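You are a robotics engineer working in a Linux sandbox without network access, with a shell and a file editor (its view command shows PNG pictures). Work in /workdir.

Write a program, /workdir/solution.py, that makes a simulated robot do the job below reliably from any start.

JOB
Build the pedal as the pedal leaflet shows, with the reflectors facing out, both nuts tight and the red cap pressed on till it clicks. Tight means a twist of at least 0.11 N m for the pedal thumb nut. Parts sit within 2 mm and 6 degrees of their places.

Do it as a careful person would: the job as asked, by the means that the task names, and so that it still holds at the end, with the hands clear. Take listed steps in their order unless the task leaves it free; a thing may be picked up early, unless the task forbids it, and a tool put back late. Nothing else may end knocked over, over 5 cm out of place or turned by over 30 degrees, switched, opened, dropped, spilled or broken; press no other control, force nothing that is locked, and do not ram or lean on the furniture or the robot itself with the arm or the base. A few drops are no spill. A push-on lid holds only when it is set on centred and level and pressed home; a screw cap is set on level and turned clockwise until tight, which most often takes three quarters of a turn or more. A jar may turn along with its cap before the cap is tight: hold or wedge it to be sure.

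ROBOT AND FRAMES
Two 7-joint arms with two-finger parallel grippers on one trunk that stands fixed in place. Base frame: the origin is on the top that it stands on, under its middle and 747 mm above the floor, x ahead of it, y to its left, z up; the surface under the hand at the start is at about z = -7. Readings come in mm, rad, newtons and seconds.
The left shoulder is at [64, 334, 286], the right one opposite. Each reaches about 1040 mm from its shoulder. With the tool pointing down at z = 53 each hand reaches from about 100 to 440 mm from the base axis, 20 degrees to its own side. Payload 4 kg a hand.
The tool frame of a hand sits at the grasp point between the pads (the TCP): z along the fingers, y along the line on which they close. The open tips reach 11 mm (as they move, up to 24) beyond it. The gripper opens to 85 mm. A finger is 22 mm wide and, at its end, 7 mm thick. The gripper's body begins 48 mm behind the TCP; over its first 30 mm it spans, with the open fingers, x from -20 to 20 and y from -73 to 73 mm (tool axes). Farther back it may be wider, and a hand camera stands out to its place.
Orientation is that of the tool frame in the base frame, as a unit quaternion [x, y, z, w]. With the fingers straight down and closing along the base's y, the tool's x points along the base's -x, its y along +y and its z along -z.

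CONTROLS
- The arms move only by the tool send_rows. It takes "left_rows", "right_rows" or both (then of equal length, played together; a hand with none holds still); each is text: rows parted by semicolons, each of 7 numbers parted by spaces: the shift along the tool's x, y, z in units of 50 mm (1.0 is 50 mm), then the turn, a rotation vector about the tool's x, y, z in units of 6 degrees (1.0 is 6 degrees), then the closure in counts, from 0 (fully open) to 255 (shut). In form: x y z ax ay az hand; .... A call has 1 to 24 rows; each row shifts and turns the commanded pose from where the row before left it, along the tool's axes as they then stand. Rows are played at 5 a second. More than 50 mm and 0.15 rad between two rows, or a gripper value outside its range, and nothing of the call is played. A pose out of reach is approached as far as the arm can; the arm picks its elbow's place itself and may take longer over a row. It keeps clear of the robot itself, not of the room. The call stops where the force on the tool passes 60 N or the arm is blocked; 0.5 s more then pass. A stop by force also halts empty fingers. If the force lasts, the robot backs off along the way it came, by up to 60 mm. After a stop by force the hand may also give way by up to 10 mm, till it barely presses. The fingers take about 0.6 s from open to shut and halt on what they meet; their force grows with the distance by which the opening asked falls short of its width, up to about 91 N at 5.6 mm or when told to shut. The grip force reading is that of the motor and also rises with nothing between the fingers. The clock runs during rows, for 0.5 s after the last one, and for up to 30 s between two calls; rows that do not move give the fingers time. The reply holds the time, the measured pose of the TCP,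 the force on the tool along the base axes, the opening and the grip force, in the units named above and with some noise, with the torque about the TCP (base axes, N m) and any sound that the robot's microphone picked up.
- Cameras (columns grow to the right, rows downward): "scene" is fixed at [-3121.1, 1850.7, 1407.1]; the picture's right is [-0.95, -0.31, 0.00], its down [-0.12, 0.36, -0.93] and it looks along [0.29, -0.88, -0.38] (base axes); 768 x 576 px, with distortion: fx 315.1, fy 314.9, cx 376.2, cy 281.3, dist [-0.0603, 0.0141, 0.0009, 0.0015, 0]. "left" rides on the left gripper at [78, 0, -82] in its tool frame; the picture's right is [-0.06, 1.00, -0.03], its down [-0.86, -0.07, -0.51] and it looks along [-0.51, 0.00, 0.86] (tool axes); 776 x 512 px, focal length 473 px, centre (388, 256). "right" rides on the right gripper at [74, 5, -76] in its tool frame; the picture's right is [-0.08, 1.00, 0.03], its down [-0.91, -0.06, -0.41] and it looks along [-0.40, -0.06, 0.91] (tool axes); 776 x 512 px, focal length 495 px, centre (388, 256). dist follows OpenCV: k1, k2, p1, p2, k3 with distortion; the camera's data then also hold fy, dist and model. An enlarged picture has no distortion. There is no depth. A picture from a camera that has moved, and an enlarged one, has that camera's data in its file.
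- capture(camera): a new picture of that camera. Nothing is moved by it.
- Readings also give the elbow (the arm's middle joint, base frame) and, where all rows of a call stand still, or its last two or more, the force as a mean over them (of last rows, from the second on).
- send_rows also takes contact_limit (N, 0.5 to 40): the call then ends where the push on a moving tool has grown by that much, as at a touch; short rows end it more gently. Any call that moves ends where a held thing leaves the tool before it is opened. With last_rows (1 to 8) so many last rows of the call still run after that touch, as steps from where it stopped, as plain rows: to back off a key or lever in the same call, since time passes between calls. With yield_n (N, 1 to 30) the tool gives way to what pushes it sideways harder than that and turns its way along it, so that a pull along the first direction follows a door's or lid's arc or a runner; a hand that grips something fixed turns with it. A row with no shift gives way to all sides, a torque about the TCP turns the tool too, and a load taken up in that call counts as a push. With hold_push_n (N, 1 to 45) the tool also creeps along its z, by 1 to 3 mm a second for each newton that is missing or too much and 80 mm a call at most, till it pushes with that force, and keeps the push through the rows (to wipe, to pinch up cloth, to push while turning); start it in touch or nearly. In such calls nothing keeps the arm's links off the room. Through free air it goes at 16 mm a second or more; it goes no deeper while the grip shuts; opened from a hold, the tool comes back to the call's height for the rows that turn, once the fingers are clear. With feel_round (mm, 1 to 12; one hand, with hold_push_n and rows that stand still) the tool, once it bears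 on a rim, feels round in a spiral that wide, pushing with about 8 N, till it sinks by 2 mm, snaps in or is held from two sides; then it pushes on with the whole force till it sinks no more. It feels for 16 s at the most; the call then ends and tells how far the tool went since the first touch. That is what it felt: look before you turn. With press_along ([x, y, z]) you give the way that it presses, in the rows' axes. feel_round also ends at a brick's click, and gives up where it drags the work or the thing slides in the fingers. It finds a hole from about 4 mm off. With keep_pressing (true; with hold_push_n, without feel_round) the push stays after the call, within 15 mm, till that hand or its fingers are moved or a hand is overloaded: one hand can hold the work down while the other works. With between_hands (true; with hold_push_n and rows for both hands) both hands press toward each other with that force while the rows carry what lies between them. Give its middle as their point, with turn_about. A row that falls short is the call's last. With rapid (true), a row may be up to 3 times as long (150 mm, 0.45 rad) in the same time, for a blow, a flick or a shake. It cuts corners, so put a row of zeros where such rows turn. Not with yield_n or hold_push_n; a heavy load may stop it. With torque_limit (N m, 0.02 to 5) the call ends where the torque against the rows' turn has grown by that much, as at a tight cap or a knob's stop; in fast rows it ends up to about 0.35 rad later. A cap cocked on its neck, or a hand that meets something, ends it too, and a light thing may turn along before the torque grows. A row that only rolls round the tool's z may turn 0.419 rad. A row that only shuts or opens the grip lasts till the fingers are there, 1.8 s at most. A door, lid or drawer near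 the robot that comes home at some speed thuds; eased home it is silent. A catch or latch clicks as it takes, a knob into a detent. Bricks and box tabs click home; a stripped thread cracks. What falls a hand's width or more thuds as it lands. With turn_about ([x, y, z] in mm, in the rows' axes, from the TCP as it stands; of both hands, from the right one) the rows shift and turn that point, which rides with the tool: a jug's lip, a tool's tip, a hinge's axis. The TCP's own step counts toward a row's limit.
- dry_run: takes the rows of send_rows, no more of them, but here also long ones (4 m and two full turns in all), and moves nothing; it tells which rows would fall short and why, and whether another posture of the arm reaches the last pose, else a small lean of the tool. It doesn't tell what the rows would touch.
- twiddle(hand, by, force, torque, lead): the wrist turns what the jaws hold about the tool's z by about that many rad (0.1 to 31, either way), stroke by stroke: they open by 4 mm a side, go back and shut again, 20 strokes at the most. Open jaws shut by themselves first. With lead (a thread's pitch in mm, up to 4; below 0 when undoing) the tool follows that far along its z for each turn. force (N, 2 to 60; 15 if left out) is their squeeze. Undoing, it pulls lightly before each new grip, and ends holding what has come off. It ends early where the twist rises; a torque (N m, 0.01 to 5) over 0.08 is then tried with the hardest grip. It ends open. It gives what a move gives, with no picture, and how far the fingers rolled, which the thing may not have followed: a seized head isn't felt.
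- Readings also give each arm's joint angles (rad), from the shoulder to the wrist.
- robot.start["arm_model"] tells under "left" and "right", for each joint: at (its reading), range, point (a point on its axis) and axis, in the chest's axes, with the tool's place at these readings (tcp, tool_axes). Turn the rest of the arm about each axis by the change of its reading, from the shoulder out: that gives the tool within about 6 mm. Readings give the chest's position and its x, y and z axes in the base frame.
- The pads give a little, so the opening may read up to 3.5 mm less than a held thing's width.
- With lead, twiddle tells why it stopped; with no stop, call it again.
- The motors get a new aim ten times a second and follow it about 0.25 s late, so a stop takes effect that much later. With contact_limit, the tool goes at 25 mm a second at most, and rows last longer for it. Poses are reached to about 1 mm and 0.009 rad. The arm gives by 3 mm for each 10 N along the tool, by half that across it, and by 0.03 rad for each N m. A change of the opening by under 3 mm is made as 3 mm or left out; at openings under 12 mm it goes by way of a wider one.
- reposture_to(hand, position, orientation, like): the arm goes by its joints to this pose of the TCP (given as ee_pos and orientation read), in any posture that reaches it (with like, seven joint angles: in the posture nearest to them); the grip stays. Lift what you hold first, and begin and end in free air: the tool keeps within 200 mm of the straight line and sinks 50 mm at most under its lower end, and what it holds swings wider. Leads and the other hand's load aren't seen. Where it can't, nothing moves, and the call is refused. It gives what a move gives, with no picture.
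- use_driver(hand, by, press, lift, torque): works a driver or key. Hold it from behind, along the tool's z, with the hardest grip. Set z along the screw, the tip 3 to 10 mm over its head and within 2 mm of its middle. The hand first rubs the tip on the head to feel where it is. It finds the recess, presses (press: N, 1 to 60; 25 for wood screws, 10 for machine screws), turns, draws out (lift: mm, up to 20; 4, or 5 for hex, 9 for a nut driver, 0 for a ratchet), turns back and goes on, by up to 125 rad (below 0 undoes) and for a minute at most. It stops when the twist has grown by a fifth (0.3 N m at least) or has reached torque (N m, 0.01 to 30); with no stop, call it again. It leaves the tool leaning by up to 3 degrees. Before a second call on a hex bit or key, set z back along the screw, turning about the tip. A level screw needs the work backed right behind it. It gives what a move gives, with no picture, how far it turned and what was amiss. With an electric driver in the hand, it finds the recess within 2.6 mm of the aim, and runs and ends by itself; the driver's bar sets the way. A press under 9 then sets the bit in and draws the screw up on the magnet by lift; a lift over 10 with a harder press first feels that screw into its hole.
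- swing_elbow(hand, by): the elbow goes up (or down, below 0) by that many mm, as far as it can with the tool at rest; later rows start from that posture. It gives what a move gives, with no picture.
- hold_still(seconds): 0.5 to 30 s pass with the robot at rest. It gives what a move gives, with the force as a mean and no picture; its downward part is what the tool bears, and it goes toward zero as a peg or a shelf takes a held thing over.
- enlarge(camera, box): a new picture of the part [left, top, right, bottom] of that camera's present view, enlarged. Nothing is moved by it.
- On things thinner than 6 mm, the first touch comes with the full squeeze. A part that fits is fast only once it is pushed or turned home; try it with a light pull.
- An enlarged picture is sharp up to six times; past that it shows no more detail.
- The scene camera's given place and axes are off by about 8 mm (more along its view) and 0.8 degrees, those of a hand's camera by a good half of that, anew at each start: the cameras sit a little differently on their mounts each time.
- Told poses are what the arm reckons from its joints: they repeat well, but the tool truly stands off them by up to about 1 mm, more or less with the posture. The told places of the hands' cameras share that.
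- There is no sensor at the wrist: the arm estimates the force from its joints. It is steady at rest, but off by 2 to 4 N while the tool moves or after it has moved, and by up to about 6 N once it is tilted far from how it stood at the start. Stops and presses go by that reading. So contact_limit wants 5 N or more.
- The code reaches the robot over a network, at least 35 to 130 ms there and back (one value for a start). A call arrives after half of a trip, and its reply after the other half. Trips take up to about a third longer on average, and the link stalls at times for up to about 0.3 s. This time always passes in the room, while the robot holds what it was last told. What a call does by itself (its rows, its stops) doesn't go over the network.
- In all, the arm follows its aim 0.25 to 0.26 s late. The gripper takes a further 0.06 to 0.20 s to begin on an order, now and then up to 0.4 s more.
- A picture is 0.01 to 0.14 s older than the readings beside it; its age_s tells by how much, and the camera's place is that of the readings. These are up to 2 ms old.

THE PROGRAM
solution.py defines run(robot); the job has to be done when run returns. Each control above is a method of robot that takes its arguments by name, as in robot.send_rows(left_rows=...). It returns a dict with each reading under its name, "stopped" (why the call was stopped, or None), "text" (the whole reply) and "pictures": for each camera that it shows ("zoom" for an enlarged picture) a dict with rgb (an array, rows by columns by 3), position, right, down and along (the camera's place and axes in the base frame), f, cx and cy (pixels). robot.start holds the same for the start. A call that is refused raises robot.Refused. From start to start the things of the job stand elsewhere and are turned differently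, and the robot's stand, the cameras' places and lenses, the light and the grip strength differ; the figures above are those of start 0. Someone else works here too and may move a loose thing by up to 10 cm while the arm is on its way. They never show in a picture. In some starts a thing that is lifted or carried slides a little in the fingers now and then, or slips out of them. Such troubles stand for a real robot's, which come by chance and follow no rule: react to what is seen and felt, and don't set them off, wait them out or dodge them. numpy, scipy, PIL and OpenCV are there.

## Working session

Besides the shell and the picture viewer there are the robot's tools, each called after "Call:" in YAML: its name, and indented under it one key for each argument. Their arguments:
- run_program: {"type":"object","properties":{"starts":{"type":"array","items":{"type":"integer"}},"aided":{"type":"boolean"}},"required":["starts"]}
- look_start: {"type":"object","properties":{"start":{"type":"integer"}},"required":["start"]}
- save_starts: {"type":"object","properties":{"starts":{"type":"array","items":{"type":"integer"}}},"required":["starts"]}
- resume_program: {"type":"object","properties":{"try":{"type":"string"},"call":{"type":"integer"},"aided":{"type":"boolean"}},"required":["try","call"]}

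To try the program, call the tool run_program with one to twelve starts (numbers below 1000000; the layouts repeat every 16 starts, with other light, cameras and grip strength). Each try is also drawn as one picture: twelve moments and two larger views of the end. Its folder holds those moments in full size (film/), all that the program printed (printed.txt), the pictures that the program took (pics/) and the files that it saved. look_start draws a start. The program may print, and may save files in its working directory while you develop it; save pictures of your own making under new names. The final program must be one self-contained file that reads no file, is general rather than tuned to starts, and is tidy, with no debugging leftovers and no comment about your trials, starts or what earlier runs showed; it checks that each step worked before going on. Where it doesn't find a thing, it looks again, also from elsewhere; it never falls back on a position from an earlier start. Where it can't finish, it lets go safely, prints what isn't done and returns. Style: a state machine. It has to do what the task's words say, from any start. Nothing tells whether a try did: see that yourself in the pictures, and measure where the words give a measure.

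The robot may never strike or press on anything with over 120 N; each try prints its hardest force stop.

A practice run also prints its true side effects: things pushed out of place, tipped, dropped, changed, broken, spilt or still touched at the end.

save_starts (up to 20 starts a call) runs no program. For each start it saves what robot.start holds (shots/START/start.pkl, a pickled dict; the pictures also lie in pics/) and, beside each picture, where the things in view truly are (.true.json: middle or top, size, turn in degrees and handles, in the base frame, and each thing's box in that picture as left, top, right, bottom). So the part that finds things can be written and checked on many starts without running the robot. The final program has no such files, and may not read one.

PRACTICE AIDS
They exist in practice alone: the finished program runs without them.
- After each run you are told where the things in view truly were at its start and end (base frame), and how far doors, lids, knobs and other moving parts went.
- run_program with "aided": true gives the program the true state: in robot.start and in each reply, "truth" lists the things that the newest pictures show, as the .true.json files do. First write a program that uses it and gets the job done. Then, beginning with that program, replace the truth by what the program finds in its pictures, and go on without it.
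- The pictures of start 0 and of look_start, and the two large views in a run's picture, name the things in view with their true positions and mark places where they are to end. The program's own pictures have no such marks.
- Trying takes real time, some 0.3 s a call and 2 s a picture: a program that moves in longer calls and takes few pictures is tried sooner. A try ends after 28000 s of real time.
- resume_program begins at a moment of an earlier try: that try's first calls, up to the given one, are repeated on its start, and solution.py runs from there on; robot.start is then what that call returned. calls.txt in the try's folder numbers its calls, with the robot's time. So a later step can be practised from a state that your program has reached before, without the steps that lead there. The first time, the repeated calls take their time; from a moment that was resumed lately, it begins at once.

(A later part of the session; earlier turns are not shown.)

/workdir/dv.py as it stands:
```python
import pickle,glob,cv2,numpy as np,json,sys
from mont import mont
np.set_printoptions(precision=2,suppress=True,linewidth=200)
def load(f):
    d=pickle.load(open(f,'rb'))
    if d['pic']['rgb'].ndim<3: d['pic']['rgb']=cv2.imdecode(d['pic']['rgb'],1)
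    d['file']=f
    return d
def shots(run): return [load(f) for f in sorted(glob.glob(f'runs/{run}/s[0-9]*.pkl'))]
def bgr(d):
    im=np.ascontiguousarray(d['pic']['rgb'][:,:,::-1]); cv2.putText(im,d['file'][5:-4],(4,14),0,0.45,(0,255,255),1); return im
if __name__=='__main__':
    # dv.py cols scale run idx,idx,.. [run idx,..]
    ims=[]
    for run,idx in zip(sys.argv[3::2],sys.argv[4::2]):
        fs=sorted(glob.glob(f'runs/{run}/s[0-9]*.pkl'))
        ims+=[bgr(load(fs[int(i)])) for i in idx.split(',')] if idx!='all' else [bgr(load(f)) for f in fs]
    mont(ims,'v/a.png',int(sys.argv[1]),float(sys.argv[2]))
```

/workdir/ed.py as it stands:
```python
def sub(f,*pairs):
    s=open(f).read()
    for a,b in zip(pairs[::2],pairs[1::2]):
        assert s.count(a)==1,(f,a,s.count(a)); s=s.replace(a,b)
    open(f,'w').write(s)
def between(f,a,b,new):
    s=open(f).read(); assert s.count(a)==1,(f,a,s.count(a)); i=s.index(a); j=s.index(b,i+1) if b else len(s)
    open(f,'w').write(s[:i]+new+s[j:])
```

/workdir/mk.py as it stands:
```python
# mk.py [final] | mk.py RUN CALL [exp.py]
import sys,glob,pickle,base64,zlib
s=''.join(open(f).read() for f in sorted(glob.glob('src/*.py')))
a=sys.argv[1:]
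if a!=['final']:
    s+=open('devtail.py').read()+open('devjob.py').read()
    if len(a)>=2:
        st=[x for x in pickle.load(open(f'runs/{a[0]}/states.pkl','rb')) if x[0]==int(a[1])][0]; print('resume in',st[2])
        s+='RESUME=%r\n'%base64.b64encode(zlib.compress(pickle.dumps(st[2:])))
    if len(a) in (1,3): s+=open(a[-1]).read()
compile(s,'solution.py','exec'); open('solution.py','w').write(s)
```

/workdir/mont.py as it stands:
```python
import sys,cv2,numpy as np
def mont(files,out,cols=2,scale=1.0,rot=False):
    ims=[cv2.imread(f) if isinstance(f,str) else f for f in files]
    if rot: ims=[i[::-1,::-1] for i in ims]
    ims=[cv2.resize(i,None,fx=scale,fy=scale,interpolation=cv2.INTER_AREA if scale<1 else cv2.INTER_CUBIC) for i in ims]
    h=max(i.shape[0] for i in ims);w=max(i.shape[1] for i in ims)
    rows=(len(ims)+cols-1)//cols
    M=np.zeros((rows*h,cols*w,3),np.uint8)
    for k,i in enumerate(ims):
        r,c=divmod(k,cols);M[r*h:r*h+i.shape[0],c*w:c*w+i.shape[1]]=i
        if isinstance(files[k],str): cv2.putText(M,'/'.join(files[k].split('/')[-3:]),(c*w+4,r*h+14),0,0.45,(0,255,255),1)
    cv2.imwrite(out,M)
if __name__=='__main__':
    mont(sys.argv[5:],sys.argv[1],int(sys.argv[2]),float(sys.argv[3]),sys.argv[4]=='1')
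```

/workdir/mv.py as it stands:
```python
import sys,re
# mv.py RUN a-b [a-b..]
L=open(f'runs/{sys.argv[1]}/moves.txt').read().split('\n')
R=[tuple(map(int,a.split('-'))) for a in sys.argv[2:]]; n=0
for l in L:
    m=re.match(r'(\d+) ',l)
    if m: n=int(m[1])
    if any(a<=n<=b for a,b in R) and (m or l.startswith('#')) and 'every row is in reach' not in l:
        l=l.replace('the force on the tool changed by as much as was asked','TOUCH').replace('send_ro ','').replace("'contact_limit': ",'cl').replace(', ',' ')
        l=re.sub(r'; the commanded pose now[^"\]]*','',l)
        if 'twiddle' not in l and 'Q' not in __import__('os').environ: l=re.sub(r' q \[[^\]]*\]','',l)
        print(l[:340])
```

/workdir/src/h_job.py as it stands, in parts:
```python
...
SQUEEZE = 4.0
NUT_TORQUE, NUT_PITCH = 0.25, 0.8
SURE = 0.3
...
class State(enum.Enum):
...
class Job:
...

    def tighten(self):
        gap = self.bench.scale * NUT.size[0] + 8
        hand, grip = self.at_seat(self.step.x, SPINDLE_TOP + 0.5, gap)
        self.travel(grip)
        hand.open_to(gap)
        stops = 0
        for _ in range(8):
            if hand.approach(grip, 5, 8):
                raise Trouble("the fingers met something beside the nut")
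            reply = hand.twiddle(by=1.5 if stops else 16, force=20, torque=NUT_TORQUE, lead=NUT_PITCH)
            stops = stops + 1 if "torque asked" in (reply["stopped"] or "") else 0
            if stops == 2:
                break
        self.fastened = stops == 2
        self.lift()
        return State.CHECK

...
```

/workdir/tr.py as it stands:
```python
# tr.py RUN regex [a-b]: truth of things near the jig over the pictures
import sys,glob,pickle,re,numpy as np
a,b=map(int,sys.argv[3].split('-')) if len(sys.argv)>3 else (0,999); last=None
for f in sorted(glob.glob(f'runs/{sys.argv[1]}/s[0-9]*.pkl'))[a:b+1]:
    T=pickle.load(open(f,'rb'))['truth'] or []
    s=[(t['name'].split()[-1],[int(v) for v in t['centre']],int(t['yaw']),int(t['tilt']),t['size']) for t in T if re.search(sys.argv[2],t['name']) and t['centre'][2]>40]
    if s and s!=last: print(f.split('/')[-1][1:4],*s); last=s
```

```bash
cd /workdir; cut -c1-360 runs/028_start8/log.txt | sed 's/array//g'
```

```text
start p[208.6 -35.1 138.5] F[ 0.1 -1.3 -2.4] Tz0.11 gap25.2 sq0  head-92.8 jig [209.0, -61.0, 104.0] -93.0 nut 216.0 None
   Tz [0.14 0.15 0.15 0.14 0.15 0.14] 0.15 0.15
tw p[209.1 -35.6 139. ] F[-0.1  0.  -2.2] Tz0.15 gap25.9 sq0 ['fingers rolled: 1.955', 'strokes: 5', 'stopped: it turns too hard, or the strokes slip, at about 0.48 N m'] head-128.4 jig [205.0, -62.0, 104.0] -98.0 nut 126.0 None
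it turns too hard, or the strokes slip, at about 0.48 N m
   Tz [0.13 0.1  0.11 0.02 0.15 0.18] 0.12 0.06
push p[209.1 -35.3 138.8] F[-4.3  6.8 24.8] Tz0.09 gap16.3 sq44  head-128.4
   Tz [0.12 0.15 0.06 0.14 0.09 0.11] 0.11 0.15
rolled 0.1 p[209.6 -35.6 138.4] F[-3.2  1.5  5.6] Tz0.05 gap16.3 sq43 ['stopped in row 3 (left hand): the torque grew by the amount asked; the commanded pose is now the measured one'] head-129.3 jig [205.0, -63.0, 104.0] -97.0 nut 125.0 None
stopped in row 3 (left hand): the torque grew by the amount asked; the commanded pose is now the measured one
   Tz [0.05 0.11 0.04 0.2  0.07 0.05] 0.09 -0.02
eased p[209.2 -35.2 142.9] F[  0.5  -2.9 -17.1] Tz-0.10 gap16.3 sq44 
open p[209.6 -34.3 142.8] F[-0.9 -0.4 -0.9] Tz-0.01 gap25.2 sq0  head-129.1 jig [206.0, -57.0, 104.0] -98.0 nut 126.0 None
   Tz [0.16 0.17 0.17 0.16 0.15 0.16] 0.16 0.16
push p[209.7 -34.2 142.9] F[-3.   5.3 25.9] Tz0.01 gap10.7 sq3  head-129.1
   Tz [0.   0.06 0.05 0.05 0.04 0.04] 0.04 0.05
rolled 0.2 p[210.2 -34.8 143.1] F[ 1.1  0.3 -0.8] Tz0.04 gap10.4 sq0 ['stopped in row 3 (left hand): the torque grew by the amount asked; the commanded pose is now the measured one'] head-129.8 jig [206.0, -57.0, 104.0] -98.0 nut 126.0 None
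stopped in row 3 (left hand): the torque grew by the amount asked; the commanded pose is now the measured one
   Tz [0.08 0.08 0.08 0.09 0.08 0.08] 0.08 0.08
eased p[210.  -34.4 153.2] F[ 0.  -2.9  0.2] Tz-0.21 gap10.4 sq0 
open p[210.  -34.4 153.1] F[-0.1 -2.9  0.2] Tz-0.22 gap25.2 sq0  head-129.8 jig [206.0, -57.0, 104.0] -98.0 nut 126.0 None
   Tz [-0.21 -0.21 -0.21 -0.21 -0.21 -0.21] -0.21 -0.21
push p[210.6 -34.7 143.1] F[-3.4  3.6 26.7] Tz0.21 gap10.7 sq3  head-129.8
   Tz [0.21 0.22 0.23 0.22 0.23 0.23] 0.22 0.23
rolled 0.2 p[208.4 -36.1 142.9] F[-0.5  0.8 -0.2] Tz-0.02 gap10.4 sq0 ['stopped in row 18 (left hand): the torque grew by the amount asked; the commanded pose is now the measured one'] head-146.6 jig [207.0, -58.0, 104.0] -98.0 nut 126.0 None
stopped in row 18 (left hand): the torque grew by the amount asked; the commanded pose is now the measured one
   Tz [-0.04 -0.04 -0.04 -0.04 -0.04 -0.04] -0.04 -0.04
eased p[208.9 -36.  153. ] F[-2.7 -0.1 -1.2] Tz0.13 gap10.4 sq0 
open p[209.  -35.9 153. ] F[-2.7 -0.1 -1.2] Tz0.13 gap25.2 sq0  head-146.6 jig [207.0, -58.0, 104.0] -98.0 nut 126.0 None
   Tz [0.13 0.13 0.13 0.12 0.13 0.13] 0.13 0.13
push p[208.6 -36.8 142.8] F[-3.4  3.3 25. ] Tz0.41 gap10.7 sq3  head-146.6
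   Tz [0.41 0.4  0.33 0.32 0.33 0.32] 0.35 0.32
rolled 0.3 p[205.5 -35.9 143.3] F[-8.4  5.4 24.8] Tz0.10 gap10.7 sq2  head-170.1 jig [207.0, -58.0, 104.0] -98.0 nut 126.0 None
None
   Tz [0.09 0.08 0.04 0.04 0.03 0.02] 0.05 -0.02
eased p[208.7 -36.2 143.2] F[-1.1 -1.4 -0.9] Tz0.12 gap10.4 sq0 
open p[208.6 -36.1 143.1] F[-1.6 -2.3  0.3] Tz-0.05 gap25.2 sq0  head-170.4 jig [208.0, -59.0, 104.0] -98.0 nut 126.0 None
   Tz [-0.04 -0.05 -0.05 -0.04 -0.05 -0.05] -0.05 -0.05
push p[208.8 -36.7 142.8] F[-3.7  3.9 25.6] Tz0.21 gap10.7 sq3  head-170.4
   Tz [0.21 0.21 0.21 0.21 0.15 0.13] 0.19 0.12
rolled 0.3 p[206.9 -35.5 143.3] F[-8.7  9.1 26.3] Tz0.29 gap10.7 sq2  head165.6 jig [209.0, -59.0, 104.0] -99.0 nut 127.0 None
None
   Tz [0.25 0.23 0.21 0.2  0.07 0.07] 0.17 0.11
eased p[207.5 -35.9 143.1] F[-3.5 -1.5  4.2] Tz0.25 gap10.4 sq0 
open p[207.7 -35.8 143. ] F[-0.4 -1.7  0. ] Tz0.32 gap25.2 sq0  head165.5 jig [209.0, -60.0, 104.0] -99.0 nut 127.0 None
```

```bash
cd /workdir && python3 - <<'E'
from ed import *
sub('src/h_job.py','NUT_TORQUE, NUT_PITCH = 0.25, 0.8','NUT_TIGHT, NUT_PITCH = 0.11, 0.8',
'''    def tighten(self):
''','''    def tighten(self):
        """Ask for twice the twist that is needed; less in a later round, in case the jig turns along."""
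        torque = NUT_TIGHT * (2.0 if self.visits[State.TIGHTEN] == 1 else 1.4)
''','torque=NUT_TORQUE','torque=torque')
E
python3 mk.py
```

```text
(no output)
```

Call:
run_program:
  starts: [18,21,22,25,26]
  aided: true

```text
start 18: the program ran to its end; ended at 981 s after 359 calls; force stops 0; side effects: none; picture: runs/029_start18/film.png
truly, at the start (base frame, mm): pedal end plate middle [345.0, -131.0, 15.0], turned -95.0 degrees; cassette leaflet middle [609.0, 312.0, 123.0], turned -90.0 degrees; pedal leaflet middle [615.0, -170.0, 123.0], turned -90.0 degrees; pedal board middle [294.0, 84.0, 5.0], turned -90.0 degrees; bicycle bell middle [819.0, 210.0, 39.0], turned 18.0 degrees
truly, at the end (base frame, mm): pedal bearing middle [243.0, 84.0, 97.0], turned -112.0 degrees; pedal bearing middle [243.0, 84.0, 44.0], turned 76.0 degrees; pedal barrel middle [243.0, 84.0, 70.0], turned 19.0 degrees; rubber tread block middle [243.0, 111.0, 70.0], turned 90.0 degrees; pedal reflector middle [243.0, 47.0, 70.0], turned -89.0 degrees; rubber tread block middle [243.0, 56.0, 70.0], turned -90.0 degrees; pedal reflector middle [243.0, 120.0, 70.0], turned 90.0 degrees; pedal end plate middle [243.0, 84.0, 101.0], turned -91.0 degrees; pedal thumb nut middle [243.0, 109.0, 109.0], turned -91.0 degrees; pedal thumb nut middle [243.0, 58.0, 109.0], turned -69.0 degrees; dust cap middle [243.0, 84.0, 110.0], turned 44.0 degrees
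The lower bearing is home.
The barrel is home.
The upper bearing is home.
The first tread block is home.
The second tread block is home.
The first reflector is home.
The second reflector is home.
The end plate is home.
The first thumb nut is home.
The second thumb nut is home.
The red cap is home.
The pedal is built.

start 21: the program ran to its end; ended at 986 s after 345 calls; force stops 0; side effects: none; picture: runs/029_start21/film.png
truly, at the start (base frame, mm): rubber tread block middle [380.0, 219.0, 34.0], turned 57.0 degrees; pedal end plate middle [316.0, -211.0, 17.0], turned 91.0 degrees; pedal leaflet middle [505.0, -293.0, 128.0], turned -92.0 degrees; cassette leaflet middle [598.0, 221.0, 128.0], turned -93.0 degrees; pedal board middle [272.0, 8.0, 6.0], turned -93.0 degrees; pedal spindle in its jig middle [221.0, 11.0, 60.0], turned -93.0 degrees
truly, at the end (base frame, mm): pedal bearing middle [221.0, 10.0, 99.0], turned 77.0 degrees; pedal bearing middle [221.0, 10.0, 46.0], turned 60.0 degrees; pedal barrel middle [221.0, 10.0, 73.0], turned 102.0 degrees; rubber tread block middle [222.0, 39.0, 73.0], turned 87.0 degrees; pedal reflector middle [219.0, -27.0, 72.0], turned 87.0 degrees; rubber tread block middle [219.0, -18.0, 73.0], turned -94.0 degrees; pedal reflector middle [223.0, 48.0, 72.0], turned 87.0 degrees; pedal end plate middle [221.0, 10.0, 104.0], turned 87.0 degrees; pedal thumb nut middle [219.0, -16.0, 112.0], turned 2.0 degrees; pedal thumb nut middle [222.0, 37.0, 112.0], turned 170.0 degrees; dust cap middle [221.0, 10.0, 114.0], turned 88.0 degrees
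The lower bearing is home.
The barrel is home.
The upper bearing is home.
The first tread block is home.
The second tread block is home.
The first reflector is home.
The second reflector is home.
The end plate is home.
The first thumb nut is home.
The second thumb nut is home.
The red cap is home.
The pedal is built.

start 22: the program ran to its end; ended at 990 s after 388 calls; force stops 0; side effects: none; picture: runs/029_start22/film.png
truly, at the start (base frame, mm): rubber tread block middle [456.0, 158.0, 25.0], turned -167.0 degrees; pedal reflector middle [363.0, 262.0, 36.0], turned 83.0 degrees; pedal end plate middle [338.0, -238.0, 19.0], turned 76.0 degrees; pedal thumb nut middle [410.0, -213.0, 1.0], turned 60.0 degrees; pedal leaflet middle [545.0, -294.0, 133.0], turned -97.0 degrees; cassette leaflet middle [646.0, 187.0, 133.0], turned -97.0 degrees; pedal board middle [308.0, -6.0, 8.0], turned -97.0 degrees; pedal spindle in its jig middle [255.0, 0.0, 64.0], turned -97.0 degrees
truly, at the end (base frame, mm): pedal bearing middle [255.0, 0.0, 104.0], turned -118.0 degrees; pedal bearing middle [255.0, 0.0, 49.0], turned -119.0 degrees; pedal barrel middle [255.0, 0.0, 77.0], turned 47.0 degrees; rubber tread block middle [251.0, -29.0, 77.0], turned -97.0 degrees; pedal reflector middle [259.0, 38.0, 76.0], turned 84.0 degrees; rubber tread block middle [258.0, 29.0, 77.0], turned 84.0 degrees; pedal end plate middle [255.0, 0.0, 109.0], turned 83.0 degrees; pedal thumb nut middle [252.0, -27.0, 117.0], turned 142.0 degrees; pedal thumb nut middle [258.0, 27.0, 117.0], turned 131.0 degrees; dust cap middle [255.0, 0.0, 118.0], turned 40.0 degrees
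The lower bearing is home.
carry: the barrel has left the fingers
check: the barrel is not on the jig
The barrel is home.
The upper bearing is home.
The first tread block is home.
The second tread block is home.
The first reflector is home.
The second reflector is home.
The end plate is home.
The first thumb nut is home.
The second thumb nut is home.
The red cap is home.
The pedal is built.

start 25: the program ran to its end; ended at 1277 s after 581 calls; force stops 0; side effects: none; picture: runs/029_start25/film.png
truly, at the start (base frame, mm): rubber tread block middle [113.0, 93.0, 25.0], turned -111.0 degrees; rubber tread block middle [379.0, -175.0, 25.0], turned 152.0 degrees; pedal leaflet middle [515.0, -321.0, 130.0], turned -97.0 degrees; cassette leaflet middle [586.0, 136.0, 130.0], turned -95.0 degrees; bicycle bell middle [882.0, 5.0, 42.0], turned 20.0 degrees; pedal board middle [253.0, -66.0, 7.0], turned -95.0 degrees
truly, at the end (base frame, mm): pedal barrel middle [201.0, -62.0, 75.0], turned 21.0 degrees; rubber tread block middle [204.0, -33.0, 75.0], turned 86.0 degrees; rubber tread block middle [199.0, -91.0, 75.0], turned -95.0 degrees; pedal end plate middle [201.0, -62.0, 107.0], turned -96.0 degrees; pedal thumb nut middle [326.0, 2.0, 12.0], turned 143.0 degrees; pedal thumb nut middle [199.0, -88.0, 115.0], turned -121.0 degrees; dust cap middle [362.0, -305.0, 1.0], turned 135.0 degrees
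The lower bearing is home.
The barrel is home.
The upper bearing is home.
The first tread block is home.
The second tread block is home.
The first reflector is home.
The second reflector is home.
The end plate is home.
carry: the thumb nut has left the fingers
check: the first thumb nut is not on the jig
The first thumb nut is home.
Not done: second thumb nut, red cap

start 26: the program ran to its end; ended at 1009 s after 358 calls; force stops 0; side effects: none; picture: runs/029_start26/film.png
truly, at the start (base frame, mm): rubber tread block middle [263.0, 225.0, 34.0], turned 110.0 degrees; pedal thumb nut middle [438.0, -80.0, -2.0], turned 160.0 degrees; pedal leaflet middle [572.0, -254.0, 114.0], turned -94.0 degrees; cassette leaflet middle [595.0, 245.0, 114.0], turned -90.0 degrees; pedal board middle [280.0, 17.0, 4.0], turned -90.0 degrees; pedal spindle in its jig middle [226.0, 17.0, 62.0], turned -90.0 degrees
truly, at the end (base frame, mm): pedal bearing middle [224.0, 11.0, 47.0], turned 69.0 degrees; pedal bearing middle [224.0, 12.0, 104.0], turned -115.0 degrees; pedal barrel middle [224.0, 12.0, 75.0], turned -137.0 degrees; rubber tread block middle [227.0, 41.0, 75.0], turned 86.0 degrees; pedal reflector middle [223.0, -27.0, 74.0], turned 87.0 degrees; rubber tread block middle [223.0, -18.0, 75.0], turned -93.0 degrees; pedal reflector middle [227.0, 50.0, 74.0], turned 86.0 degrees; pedal end plate middle [225.0, 12.0, 109.0], turned 86.0 degrees; pedal thumb nut middle [227.0, 39.0, 117.0], turned -54.0 degrees; pedal thumb nut middle [223.0, -16.0, 117.0], turned 173.0 degrees; dust cap middle [225.0, 12.0, 118.0], turned 56.0 degrees
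The lower bearing is home.
The barrel is home.
The upper bearing is home.
The first tread block is home.
The second tread block is home.
The first reflector is home.
check: the second reflector stands 1.9 mm high
The second reflector is home.
The end plate is home.
The first thumb nut is home.
The second thumb nut is home.
The red cap is home.
The pedal is built.
```

```bash
cd /workdir && python3 lg.py $(ls runs | grep ^029) | cut -c1-230
```

```text
== 029_start18
lower bearing t0: SURVE@0 PICK@57 CARRY@70 INSER@73 CHECK@78
barrel t136: PICK@81 CARRY@89 INSER@92 PRESS@102 CHECK@110
upper bearing t186: PICK@113 CARRY@121 INSER@124 PRESS@129 CHECK@136
first tread block t220: PICK@139
       plan right [142.1 236.17 54.56] head-9 pitch0 w24.2 open36 cost10 STAGE
   SET_D@152 PICK@160 CARRY@168 INSER@171 CHECK@176
second tread block t299: PICK@179
       plan right [157.95 291.32 53.67] head-9 pitch-20 w18.5 open30 cost6 seat
   CARRY@189 INSER@192 CHECK@197
first reflector t336: PICK@200 CARRY@210 INSER@213 CHECK@218
second reflector t374: PICK@221 CARRY@235 INSER@238 CHECK@243
end plate t418: PICK@246 CARRY@257 INSER@260 CHECK@265
first thumb nut t451: PICK@268 CARRY@276 INSER@279 TIGHT@283 CHECK@298
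second thumb nut t709: PICK@301 CARRY@309 INSER@312 TIGHT@316 CHECK@327
red cap t935: PICK@330 CARRY@338 INSER@341 PRESS@345 CHECK@353
 t973: WITHD@356 PARK@356
       >> The pedal is built.
  
== 029_start21
lower bearing t0: SURVE@0 PICK@59 CARRY@71 INSER@74 CHECK@79
barrel t141: PICK@82 CARRY@90 INSER@93 PRESS@103 CHECK@110
upper bearing t188: PICK@113 CARRY@121 INSER@124 PRESS@129 CHECK@136
first tread block t222: PICK@139 CARRY@148 INSER@151 CHECK@156
second tread block t257: PICK@159 CARRY@172 INSER@175 CHECK@180
first reflector t304: PICK@183 CARRY@191 INSER@194 CHECK@199
second reflector t333: PICK@202 CARRY@210 INSER@213 CHECK@218
end plate t361: PICK@221 CARRY@232 INSER@235 CHECK@240
first thumb nut t395: PICK@243 CARRY@255 INSER@258 TIGHT@262 CHECK@275
       follow_jig #55 0.0s jig m0.66 [220.84 11.71 41.99] yaw-93.1 tilt[ 0. -0.] | err[-0.2 1.7 -0.7] yaw-93 tilt0 sz0.001
  
second thumb nut t640: PICK@278
       confirm #56 0.0s thumb nut m0.63 [ 140.73 -194.92 -8.21] yaw-0.0 tilt[ 0. -0.] | err[-0.3 0.1 -1.7] yaw56 tilt0 moved[-2.1 -0.2 0. ]
   CARRY@291 INSER@294 TIGHT@299 CHECK@312
red cap t938: PICK@315
       confirm #60 0.1s red cap m0.82 [ 129.76 -247.04 -8.21] yaw0.0 tilt[0. 0.] | err[-0.2 -0. -2.1] yaw-165 tilt0 moved[-2.3 -0.1 0.1]
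   CARRY@323 INSER@326 PRESS@330 CHECK@337
       find_on_jig #63 0.1s red cap m0.79 [0.08 0.24 0.57] yaw0.0 tilt[-0.4 0.2] | err[ 0.2 0.6 -2.1] yaw88 tilt0
  
 t974: WITHD@340 PARK@340
       >> The pedal is built.
  
== 029_start22
lower bearing t0: SURVE@0 PICK@57 CARRY@69 INSER@72 CHECK@77
barrel t144: PICK@80
       plan left [ 168.45 -365.02 59.56] head30 pitch-20 w24.2 open36 cost11 seat
   CARRY@91
       find_in_hand #26 0.0s barrel m0.06 d[3.73 0.07 6.29] r[-0.15 11.28 0. ] | err[ 88.9 366.2 136.3] yaw177 tilt0 sz-0.003
       >> carry: the barrel has left the fingers
   RECOV@94 CHECK@95
       find_on_jig #27 0.3s barrel m0.13 [-0.25 -0.3 -0.35] yaw-0.0 tilt[0.8 0.6] | err[ 90.5 367.6 51.2] yaw177 tilt0
       find_on_jig #28 0.3s barrel m0.23 [-1.25 0.86 5.74] yaw0.0 tilt[ 1.9 -0.8] | err[ 90.3 367.8 57.2] yaw177 tilt0
       >> check: the barrel is not on the jig
   SEARC@101 PICK@129
       plan left [ 168.9 -364.82 59.35] head30 pitch-20 w24.2 open36 cost11 seat
   CARRY@144 INSER@147 PRESS@157 CHECK@164
upper bearing t286: PICK@167 CARRY@175 INSER@178 PRESS@183 CHECK@190
first tread block t320: PICK@193 CARRY@205 INSER@208 CHECK@213
second tread block t371: PICK@216 CARRY@225 INSER@228 CHECK@233
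first reflector t408: PICK@236 CARRY@244 INSER@247 CHECK@252
second reflector t437: PICK@255 CARRY@267 INSER@270 CHECK@275
end plate t484: PICK@278 CARRY@286 INSER@289 CHECK@294
first thumb nut t511: PICK@297 CARRY@305 INSER@308 TIGHT@312 CHECK@323
second thumb nut t720: PICK@326 CARRY@334 INSER@337 TIGHT@342 CHECK@353
red cap t933: PICK@356
       plan right [ 325.01 -379.5 24.75] head-90 pitch-20 w17.2 open29 cost13 seat
   CARRY@368 INSER@371 PRESS@376 CHECK@383
 t984: WITHD@386 PARK@386
       >> The pedal is built.
  
== 029_start25
lower bearing t0: SURVE@0 PICK@59 CARRY@72 INSER@75 CHECK@80
barrel t141: PICK@83 CARRY@91 INSER@94 PRESS@101 CHECK@108
upper bearing t183: PICK@111 CARRY@119 INSER@122 PRESS@127 CHECK@134
first tread block t221: PICK@137 CARRY@148 INSER@151 CHECK@156
second tread block t262: PICK@159 CARRY@168 INSER@171 CHECK@176
first reflector t300: PICK@179 CARRY@187 INSER@190 CHECK@195
second reflector t329: PICK@198 CARRY@206 INSER@209 CHECK@214
end plate t356: PICK@217 CARRY@228 INSER@231 CHECK@236
first thumb nut t390: PICK@239 CARRY@252
       find_in_hand #54 0.0s thumb nut m0.00 d[-0.01 -0.09 -0.01] r[-0.03 0.07 -0. ] sz0.000
       >> carry: the thumb nut has left the fingers
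   RECOV@255 CHECK@256
       find_on_jig #55 0.1s first thumb nut m0.00 [-0.04 -0.11 -0.2 ] yaw-0.0 tilt[-0.1 -0.1]
       find_on_jig #56 0.1s first thumb nut m0.00 [-0.05 -0.06 0.26] yaw-0.0 tilt[-0.1 -0.1]
       >> check: the first thumb nut is not on the jig
   SEARC@263 PICK@292 CARRY@300 INSER@303 TIGHT@307 CHECK@321
second thumb nut t778: PICK@324 PICK@332
       plan right [141.71 63.83 18.66] head0 pitch0 w17.5 open24 cost11 STAGE
   SET_D@340 INSPE@348
       study #78 0.4s thumb nut m0.74 [325.89 2.29 18.39] yaw-0.0 tilt[ 0. -0.] | err[-0.1 -0.7 -0.3] yaw-7 tilt180
   PICK@355
       plan right [325.89 2.29 30.09] head45 pitch0 w17.5 open30 cost0 STAGE
   SET_D@363 INSPE@371
       study #83 0.4s thumb nut m0.73 [326.22 2.83 18.26] yaw-0.0 tilt[ 0. -0.] | err[-0.8 -1.2 -0.4] yaw6 tilt180
   PICK@378
       plan right [326.22 2.83 30.09] head45 pitch0 w17.5 open30 cost0 STAGE
   SET_D@386 INSPE@394
       study #88 0.5s thumb nut m0.74 [325.47 1.39 17.83] yaw-0.0 tilt[0. 0.] | err[-0.5 -0.6 -0.8] yaw22 tilt180
   PICK@401
       plan right [325.47 1.39 30.09] head45 pitch0 w17.5 open30 cost0 STAGE
   SET_D@409
       find_in_hand #91 0.0s thumb nut m0.71 d[ 0.12 -0.05 0.2 ] r[ 0. 1.7 -0. ] | err[-0.9 -1.8 -1. ] yaw22 tilt180 sz-0.010
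   INSPE@417
       study #93 0.5s thumb nut m0.69 [325.94 2.99 17.68] yaw-0.0 tilt[ 0. -0.] | err[-0.1 -1. -1. ] yaw38 tilt180
   PICK@424
       plan right [325.94 2.99 30.09] head45 pitch0 w17.5 open30 cost0 STAGE
   SET_D@432 INSPE@440
       study #98 0.5s thumb nut m0.71 [325.89 2.62 17.88] yaw-0.0 tilt[-0. -0.] | err[-0.1 -0.4 -0.8] yaw51 tilt180
   PICK@447
       plan right [325.89 2.62 30.09] head45 pitch0 w17.5 open30 cost0 STAGE
   SET_D@455
       find_in_hand #101 0.0s thumb nut m0.66 d[ 0.26 -0.1 0.33] r[ 0.1 1.81 -0. ] | err[-1.2 -1.6 -1.7] yaw51 tilt180 sz-0.008
   INSPE@463
       study #103 0.5s thumb nut m0.66 [326.29 1.98 18.18] yaw-0.0 tilt[-0. -0.] | err[-0.7 -1. -0.5] yaw67 tilt180
   PICK@470
       plan right [326.29 1.98 30.09] head45 pitch0 w17.5 open30 cost0 STAGE
   SET_D@478 INSPE@486
       study #108 0.5s thumb nut m0.73 [325.87 1.82 18.13] yaw0.0 tilt[ 0. -0.] | err[-0.1 -1.2 -0.5] yaw83 tilt180
   PICK@493
       plan right [325.87 1.82 30.09] head45 pitch0 w17.5 open30 cost0 STAGE
   SET_D@501
       find_in_hand #111 0.0s thumb nut m0.67 d[ 0.17 -0.03 0.29] r[ 0.06 1.75 -0. ] | err[-0.2 -1.8 -0.6] yaw83 tilt180 sz-0.013
   INSPE@509
       study #113 0.5s thumb nut m0.71 [325.48 2.36 17.86] yaw-0.0 tilt[0. 0.] | err[-0.5 -0.6 -0.8] yaw97 tilt180
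   PICK@516
       plan right [325.48 2.36 30.09] head45 pitch-0 w17.5 open30 cost0 STAGE
   SET_D@524 INSPE@532
       study #118 0.5s thumb nut m0.76 [326.59 2.25 18.12] yaw-0.0 tilt[-0. -0.] | err[-0.4 -0.7 -0.6] yaw113 tilt180
   PICK@539
       plan right [326.59 2.25 30.09] head45 pitch0 w17.5 open30 cost0 STAGE
   SET_D@547 INSPE@555
       study #123 0.5s thumb nut m0.76 [325.63 2.08 17.96] yaw-0.0 tilt[ 0. -0.] | err[-0.4 -0.9 -0.7] yaw128 tilt180
   PICK@562
       plan right [325.63 2.08 30.09] head45 pitch-0 w17.5 open30 cost0 STAGE
   SET_D@570 WITHD@578 PARK@578
       >> Not done: second thumb nut, red cap
  
== 029_start26
lower bearing t0: SURVE@0 PICK@56 CARRY@68 INSER@71 CHECK@76
barrel t131: PICK@79 CARRY@92 INSER@95 PRESS@104 CHECK@111
upper bearing t193: PICK@114 CARRY@125 INSER@128 PRESS@133 CHECK@140
first tread block t237: PICK@143 CARRY@156 INSER@159 CHECK@165
second tread block t304: PICK@168 CARRY@176 INSER@179 CHECK@184
first reflector t333: PICK@187 CARRY@195 INSER@198 CHECK@203
second reflector t363: PICK@206 CARRY@214
       find_in_hand #46 0.0s reflector m0.68 d[-0.18 -0.47 2.38] r[ 0.24 0.31 -0.1 ] | err[-0.6 -1.4 -1.2] yaw88 tilt1 sz-0.009
   INSER@217 CHECK@222
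       find_on_jig #47 0.3s second reflector m0.60 [ 1.16 -0.08 1.94] yaw0.2 tilt[-0.8 0.3] | err[ 0.6 -0.6 3. ] yaw88 tilt0
       >> check: the second reflector stands 1.9 mm high
   PRESS@225 CHECK@232
end plate t407: PICK@235 CARRY@248 INSER@251 CHECK@256
first thumb nut t447: PICK@259 CARRY@267 INSER@270 TIGHT@274 CHECK@287
second thumb nut t734: PICK@290 CARRY@302 INSER@305 TIGHT@309 CHECK@322
red cap t944: PICK@325 CARRY@336
       find_in_hand #63 0.0s red cap m0.59 d[-0.12 -0.09 2.19] r[ 0.33 1.35 -0. ] | err[-0.5 1. -1.5] yaw57 tilt0 sz-0.010
   INSER@339 PRESS@344 CHECK@351
 t996: WITHD@354 PARK@354
       >> The pedal is built.
  
```

```bash
cd /workdir && python3 mv.py 029_start22 86-95 | cut -c1-250; python3 mv.py 029_start25 246-256 | cut -c1-250;  python3 tr.py 029_start25 'nut' 0-77 | cut -c1-200; grep -A3 "^PICK first thumb" runs/029_start25/log.txt | cut -c1-200; cat src/b_shapes.py
```

```text
86 t154 l 2 147  [168.9 -365.5 97.7] F [-0.1 0.5 0.2] g 36.4 0.1 
87 enlarge pic 25
88 t156 l 8 147 {cl8} [168.6 -366.4 59.8] F [0.3 1.2 1.0] g 36.4 0.1 
89 t158 l 1 195  [168.7 -366.2 60.3] F [0.4 1.0 1.2] g 24.4 27.1 
90 t159 l 11 195  [169.7 -365.9 121.3] F [-1.4 1.6 0.4] g 19.6 0.0 ['stopped in row 5 (left hand): the held thing left the tool; the commanded pose is now the measured one']
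91 t161 l 7 195  [168.5 -365.5 205.1] F [-0.5 1.8 -1.5] g 19.6 0.1 
# CARRY
93 t165 l 18 195  [254.4 -4.4 202.6] F [-1.3 0.2 -0.3] g 19.6 0.0 
94 enlarge pic 26
# RECOVER
95 t167 l 1 166  [254.6 -4.6 202.4] F [-2.4 1.0 -0.1] g 29.6 0.0 
# CHECK
246 enlarge pic 52
247 t407 r 7 167  [132.0 31.5 47.3] F [-0.1 -0.9 2.1] g 29.7 0.0 
248 enlarge pic 53
249 t409 r 6 167 {cl8} [131.1 31.2 20.9] F [0.1 -0.7 2.4] g 29.7 0.0 
250 t410 r 1 215  [132.1 31.3 20.9] F [0.0 -0.9 1.9] g 16.7 19.2 
251 t412 r 11 215  [131.7 31.3 78.2] F [0.0 0.0 0.4] g 13.5 0.0 ['stopped in row 5 (right hand): the held thing left the tool; the commanded pose is now the measured one']
252 t414 r 7 215  [131.5 31.5 164.5] F [-0.7 -1.1 -0.1] g 13.5 0.1 
# CARRY
254 t416 r 11 215  [198.8 -93.0 164.7] F [-1.0 0.6 0.8] g 13.5 0.1 
255 enlarge pic 54
# RECOVER
256 t418 r 1 184  [198.8 -92.8 164.6] F [-1.0 0.6 0.7] g 23.5 0.1 
# CHECK
076 ('nut', [145, 64, 146], -67, 180, [18.0, 18.0, 13.0]) ('nut', [199, -88, 115], -121, 0, [18.0, 18.0, 13.0])
077 ('nut', [199, -88, 115], -121, 0, [18.0, 18.0, 13.0])
PICK first thumb nut call 239 t390
    plan right [131.87  31.94  21.52] head15 pitch0 w17.5 open29 cost6 seat
    confirm #52 0.0s thumb nut m0.58 [135.57  32.08  -5.68] yaw-0.0 tilt[-0.  0.] | err[-0.4 -0.9 -0. ] yaw-4 tilt0 moved[-0.2 -0.9  0. ]
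CARRY first thumb nut call 252 t414
--
PICK first thumb nut call 292 t466
    plan left [ 247.04 -222.26   33.15] head-75 pitch0 w17.5 open29 cost0 seat
    confirm #69 0.0s thumb nut m0.65 [ 247.13 -222.8     5.94] yaw0.0 tilt[ 0. -0.] moved[ 0.1 -0.5 -0. ]
CARRY first thumb nut call 300 t482
# --------------------------------------------------------------------------- the kit
# Nominal sizes in mm; the kit's common scale is measured. A part's frame stands on its
# underside, on the axis of its hole. The jig's frame lies on the lower plate, x along the rods.

ROD_X, SLOT_X = 28.0, 11.3
ROD_TOP, SPINDLE_TOP, BODY_TOP, PLATE_TOP = 78.3, 75.6, 64.0, 67.0
JIG_RISE, FOOT_HEIGHT, BOARD_THICKNESS = 41.2, 19.6, 12.0
BOARD_OUTLINE = rectangle(-360, 360, -110, 110)
FOOT_OUTLINE = rectangle(-64.7, 64.7, -44.7, 44.7)


def bearing_shape():
    shape = Shape(1.5).solid(circle(9.5), 0.5, 6.0, creases=(0.2, 0, 0.2))
    for radius in (8.28, 6.46):
        shape.mark(circle(radius), 6.5, 1, 2.0).mark(circle(radius), 0, -1, 2.0)
    return shape


def barrel_shape():
    shape = Shape(2.5).solid(circle(12.45), 0.6, 63.4, creases=(0.7, 0, 0.7))
    for radius, weight in ((11.9, 0.3), (10.3, 0.6)):
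        shape.mark(circle(radius), 64, 1, weight).mark(circle(radius), 0, -1, weight)
    return shape


def block_shape():
    half = np.array([(-11, -10), (15.2, -10), (15.2, -4.6), (13.45, -4.6), (13.45, -6.4), (9.15, -6.4)])
    shape = Shape(1.5).wire(np.r_[half, half[::-1] * [1, -1]], 0, 64, creases=(0.4, 0.2, 0.4))
    shape.bulk(rectangle(-11, 9.15, -10, 10), 0, 64)
    for y0, y1, lip0, lip1 in ((-10, -6.4, -10, -4.6), (6.4, 10, 4.6, 10)):
        shape.bulk(rectangle(0, 15.2, y0, y1), 0, 64).bulk(rectangle(13.45, 15.2, lip0, lip1), 0, 64)
    hole = rectangle(-2.85, 2.85, -2.85, 2.85)
    return shape.mark(hole, 64).mark(hole, 0, -1)


def reflector_shape():
    return Shape(1.2).solid(rectangle(-1.75, 1.75, -5.95, 5.95), 0.1, 61.9, creases=(0.2, 0.1, 0.2))


def plate_shape():
    shape = Shape(2.0).solid(stadium(90, 24), 0, 3, creases=(0.5, 0, 0.5))
    for hole in (circle(5.25, sides=20), circle(2.8, -ROD_X, sides=16), circle(2.8, ROD_X, sides=16)):
        shape.mark(hole, 3).mark(hole, 0, -1)
    return shape


def nut_shape():
    shape = Shape(1.5).solid(circle(6.3), 0, 3.6, creases=(0.5, 0, None))
    shape.solid(circle(9.2), 3.5, 13.4, creases=(0.4, 0, 0)).mark(circle(8.68), 14, 1, 0.8)
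    return shape.mark(circle(3.67, sides=24), 14).mark(circle(3.2, sides=24), 0, -1)


def cap_shape():
    shape = Shape(1.5).solid(circle(8.87), 0.1, 10.7, creases=(0.4, 0, 0))
    shape.solid(circle(8.87), 10.7, 13, circle(7.5), creases=(None, 0, 0.5))
    return shape.mark(circle(5.1, sides=24), 0, -1)


def jig_shape():
    shape = Shape(3.0).solid(stadium(90, 24), -3, 0, creases=(0, 0, 1))
    shape.solid(circle(4.87), 0, 73.8, creases=(0, 0, 0))
    shape.solid(circle(4.87, sides=24), 73.8, SPINDLE_TOP, circle(3.7, sides=24), creases=(None, 0, 0.5))
    for x in (-ROD_X, ROD_X):
        shape.solid(rectangle(x - 2.5, x + 2.5, -2.5, 2.5), 0, 63.6, creases=(0, 0.3, 0.3))
        shape.solid(circle(2.5, x, sides=20), 63.5, 76.6, creases=(None, 0, 0))
        shape.solid(circle(2.5, x, sides=12), 76.6, ROD_TOP, circle(1.5, x, sides=12), creases=(None, 0, 1))
    shape.spacing = 6.0
    return shape.solid(FOOT_OUTLINE, -JIG_RISE, FOOT_HEIGHT - JIG_RISE, creases=(0, 0, 0.4))


AMBER, RED, BLACK, BLUE, NAVY = range(5)


class Kind:
    """A sort of thing: its shape, the ways it can lie, and its colour with points that show it.

    A way to lie is a turn from upright, with the period of its look about the vertical (0: round).
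    It is held at the height hold, with the finger tips bite beyond. A reversible thing is the same
    upside down."""

    def __init__(self, name, shape, ways, hold=0.0, bite=0.0, colour=None, core=(), reversible=True):
        self.name, self.shape, self.hold, self.bite = name, shape, hold, bite
        self.colour, self.core, self.reversible = colour, np.reshape(core, (-1, 3)), reversible
        self.ways = [(turn(tip), period) for tip, period in ways]
        self.period = ways[0][1]
        self.low, self.high = shape.points.min(0), shape.points.max(0)
        self.size = self.high - self.low
        self.centre = (self.low + self.high) / 2
        self.middle = self.centre * Z
        self.tall = self.size[2] > 40


def layers_of(outline, heights):
    return [(x, y, z) for x, y in outline for z in heights]


UPRIGHT, OVER, ON_BACK, ON_FRONT, ON_SIDE, ON_COLLAR = 0 * X, 180 * X, -90 * Y, 90 * Y, 90 * X, 51 * X
EITHER_WAY_UP = [(UPRIGHT, 0), (OVER, 0), (ON_SIDE, 360)]
BEARING = Kind("bearing", bearing_shape(), [(UPRIGHT, 0), (ON_SIDE, 180)], hold=3.25, bite=3.0,
               colour=BLUE, core=layers_of(circle(7.4, sides=12), [6.5]))
BARREL = Kind("barrel", barrel_shape(), [(UPRIGHT, 0), (ON_SIDE, 180)], hold=54, bite=10,
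              core=layers_of(circle(8, sides=4), [6, 24, 40, 58]))
BLOCK = Kind("tread block", block_shape(), [(UPRIGHT, 360), (ON_BACK, 180), (ON_FRONT, 180), (ON_SIDE, 360)],
             hold=54, bite=10, colour=BLACK, core=layers_of(rectangle(-8, 12, -7.5, 7.5), [4, 22, 42, 60, 62]))
REFLECTOR = Kind("reflector", reflector_shape(), [(UPRIGHT, 180), (ON_BACK, 180), (ON_SIDE, 180)],
                 hold=54, bite=8, colour=AMBER, core=layers_of([(0, -4), (0, 4)], [4, 14, 24, 34, 43, 52, 59]))
PLATE = Kind("end plate", plate_shape(), [(UPRIGHT, 180)], hold=1.5, bite=3.5)
NUT = Kind("thumb nut", nut_shape(), [*EITHER_WAY_UP, (ON_COLLAR, 360)], hold=8.5, bite=5,
           colour=AMBER, core=layers_of(circle(6.3, sides=10), [10]), reversible=False)
CAP = Kind("red cap", cap_shape(), EITHER_WAY_UP, hold=6.5, bite=4.5,
           colour=RED, core=layers_of(circle(6.3, sides=10), [7]), reversible=False)
JIG = Kind("jig", jig_shape(), [(UPRIGHT, 180)], colour=BLUE, reversible=False,
           core=layers_of([(x, y) for x in (-55, -20, 20, 55) for y in (-34, 34)], [FOOT_HEIGHT - JIG_RISE]))
BOARD = Shape(14.0).solid(BOARD_OUTLINE, -BOARD_THICKNESS, 0, creases=(0, 0, 0))

# The wooden pegs, rests and holders that are fixed to the board: outline, height and what rests on top.
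FIXTURES = ([(circle(8, x, -75), 8.0, BEARING) for x in (160, 230)]
            + [(rectangle(x - 4, x + 4, 40, 80), 12.0, PLATE) for x in (211, 249)]
            + [(rectangle(x - 10, x + 10, 10.5, 39.5), 16.0, None) for x in (-280, -190)])


class Step:
    """One part to fit. x and z give its seat in the jig's frame. Its underside meets the jig at the
    height entry and slides freely down to rest. A snug part has to be pressed, by fingers straddle apart."""

    def __init__(self, title, kind, x, z, entry, straddle, rest=None, snug=False):
        self.title, self.kind, self.x, self.z, self.straddle = title, kind, x, z, straddle
        self.entry, self.rest, self.snug = entry, z if rest is None else rest, snug


LEAFLET = [
    Step("lower bearing", BEARING, 0, 0, SPINDLE_TOP, 13),
    Step("barrel", BARREL, 0, 0, SPINDLE_TOP, 15, rest=10.0, snug=True),
    Step("upper bearing", BEARING, 0, 57.4, SPINDLE_TOP, 13, snug=True),
    Step("first tread block", BLOCK, ROD_X, 0, ROD_TOP, 12),
    Step("second tread block", BLOCK, -ROD_X, 0, ROD_TOP, 12),
    Step("first reflector", REFLECTOR, ROD_X + SLOT_X, 0, BODY_TOP, 0),
    Step("second reflector", REFLECTOR, -ROD_X - SLOT_X, 0, BODY_TOP, 0),
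    Step("end plate", PLATE, 0, BODY_TOP, ROD_TOP, 14),
    Step("first thumb nut", NUT, ROD_X, PLATE_TOP, ROD_TOP, 26, rest=71.5),
    Step("second thumb nut", NUT, -ROD_X, PLATE_TOP, ROD_TOP, 26, rest=71.5),
    Step("red cap", CAP, 0, 67.7, SPINDLE_TOP, 0, rest=69.0, snug=True),
]

# --------------------------------------------------------------------------- the gripper


def tip_reach(gap):
    """How far the finger tips stand beyond the TCP; they swing on 57.5 mm links."""
    return -33.3 + np.sqrt(57.5 ** 2 - (gap / 2 - 5.5) ** 2)


def finger_boxes(gap):
    """One finger as boxes in the tool frame: half width in x, then the spans in y and z."""
    y, tip = gap / 2, tip_reach(gap)
    return [(11, y, y + 6.6, tip - 37, tip - 2), (8.5, y, y + 6.6, tip - 37, tip),
            (8, y + 6, y + 13.5, tip - 40, tip - 6), (19.5, y + 1, y + 15, tip - 58, tip - 37.5),
            (14, y + 1, y + 32, tip - 58, tip - 40), (20, 0.6 * y, 0.5 * y + 52, -55, tip - 54)]


@functools.lru_cache(maxsize=None)
def jaws_shape(gap):
    shape = Shape(5.0).bulk(rectangle(-20, 20, -70, 70), -95, -48)
    for half, y0, y1, z0, z1 in finger_boxes(gap):
        shape.bulk(rectangle(-half, half, y0, y1), z0, z1).bulk(rectangle(-half, half, -y1, -y0), z0, z1)
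    return shape


def box_points(low, high, spacing):
    """Points all over the faces of a box."""
    axes = [np.linspace(a, b, 1 + int(np.ceil((b - a) / spacing))) for a, b in zip(low, high)]
    points = np.stack(np.meshgrid(*axes), -1).reshape(-1, 3)
    return points[np.any((points == low) | (points == high), 1)]


@functools.lru_cache(maxsize=None)
def finger_points(gaps):
    """Points on both fingers at each of these openings."""
    one = np.concatenate([box_points((-half, y0, z0), (half, y1, z1), 4.0)
                          for gap in gaps for half, y0, y1, z0, z1 in finger_boxes(gap)[:3]])
    return np.r_[one, one * [1, -1, 1]]


@functools.lru_cache(maxsize=None)
def body_points(gap):
    """Points on the knuckles, the palm, the camera and the wrist."""
    knuckle = np.concatenate([box_points((-half, y0, z0), (half, y1, z1), 12.0)
                              for half, y0, y1, z0, z1 in finger_boxes(gap)[3:]])
    wrist = layers_of(circle(45, sides=20), np.arange(-78, -350, -15)) + layers_of(circle(32, sides=14), [-78])
    return np.r_[knuckle, knuckle * [1, -1, 1], box_points((-20, -40, -50), (20, 40, -48), 12.0),
                 box_points((50, -46, -115), (102, 46, -70), 14.0), wrist]


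def strip_shape():
    """The light flank of a finger pad that faces the camera, from the middle of the pad's tip."""
    shape = Shape(1.0)
    for y in (-2.5, 2.5):
        shape.edge([11, y, -36], [11, y, -11], X, X)
    shape.spacing = 0.25
    return shape.edge([11, -2, -36.7], [11, 2, -36.7], X, X).edge([10.3, -2, -1.7], [10.3, 2, -1.7], X, X)


STRIP = strip_shape()
```

```bash
cd /workdir && awk '/^SEARCH/,/^INSPECT/' runs/029_start25/log.txt | cut -c1-200; python3 dv.py 4 0.5 029_start25 52,53,73,74,75,76,78,80
```

```text
SEARCH first thumb nut call 263 t431
    find_jig #68 0.9s [200.97 -61.92  45.37] yaw-95.2 tilt[-0. -0.]
    take_stock #68 3.5s scale 0.952 board [252.85 -67.91   5.79] yaw-95.1 tilt[0. 0.]
        red cap m0.75 [ 360.55 -305.77   -5.2 ] yaw0.0 tilt[-0.  0.]
        thumb nut m0.73 [ 247.04 -222.26    5.95] yaw0.0 tilt[0. 0.]
        thumb nut m0.68 [146.4   63.46  -6.31] yaw0.0 tilt[-0. -0.]
CHOOSE first thumb nut call 292 t466
PICK first thumb nut call 292 t466
    plan left [ 247.04 -222.26   33.15] head-75 pitch0 w17.5 open29 cost0 seat
    confirm #69 0.0s thumb nut m0.65 [ 247.13 -222.8     5.94] yaw0.0 tilt[ 0. -0.] moved[ 0.1 -0.5 -0. ]
CARRY first thumb nut call 300 t482
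    follow_jig #71 0.0s jig m0.68 [200.82 -62.14  45.01] yaw-95.0 tilt[ 0. -0.] sz-0.005
    find_in_hand #71 0.0s thumb nut m0.71 d[ 0.05 -0.08  0.13] r[0.06 0.59 0.  ] sz-0.010
INSERT first thumb nut call 303 t484
TIGHTEN first thumb nut call 307 t490
CHECK first thumb nut call 321 t774
    follow_jig #72 0.0s jig m0.65 [200.7  -62.44  45.01] yaw-95.0 tilt[ 0. -0.] sz-0.004
    find_on_jig #72 0.2s first thumb nut m0.69 [ 0.05 -0.07 -0.41] yaw0.0 tilt[-0.7  0.2]
  >> The first thumb nut is home.
CHOOSE second thumb nut call 324 t778
PICK second thumb nut call 324 t778
    plan right [142.4   63.46  20.89] head0 pitch0 w17.5 open24 cost11 seat
    confirm #73 0.0s thumb nut m0.60 [145.71  63.83   6.99] yaw0.0 tilt[-0.  0.] moved[-0.7  0.4 13.3]
PICK second thumb nut call 332 t793
    plan right [141.71  63.83  18.66] head0 pitch0 w17.5 open24 cost11 STAGE
    confirm #74 0.1s thumb nut m0.60 [145.43  63.28   6.96] yaw0.0 tilt[-0.  0.] moved[-0.3 -0.6 -0. ]
SET_DOWN second thumb nut call 340 t805
    find_in_hand #76 0.1s thumb nut m0.75 d[-0.47 -0.05 -0.32] r[ 0.12  2.27 -0.  ] | err[ 0.5 -0.6 -0.5] yaw-67 tilt180 sz-0.021
CHOOSE second thumb nut call 348 t819
INSPECT second thumb nut call 348 t819
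```

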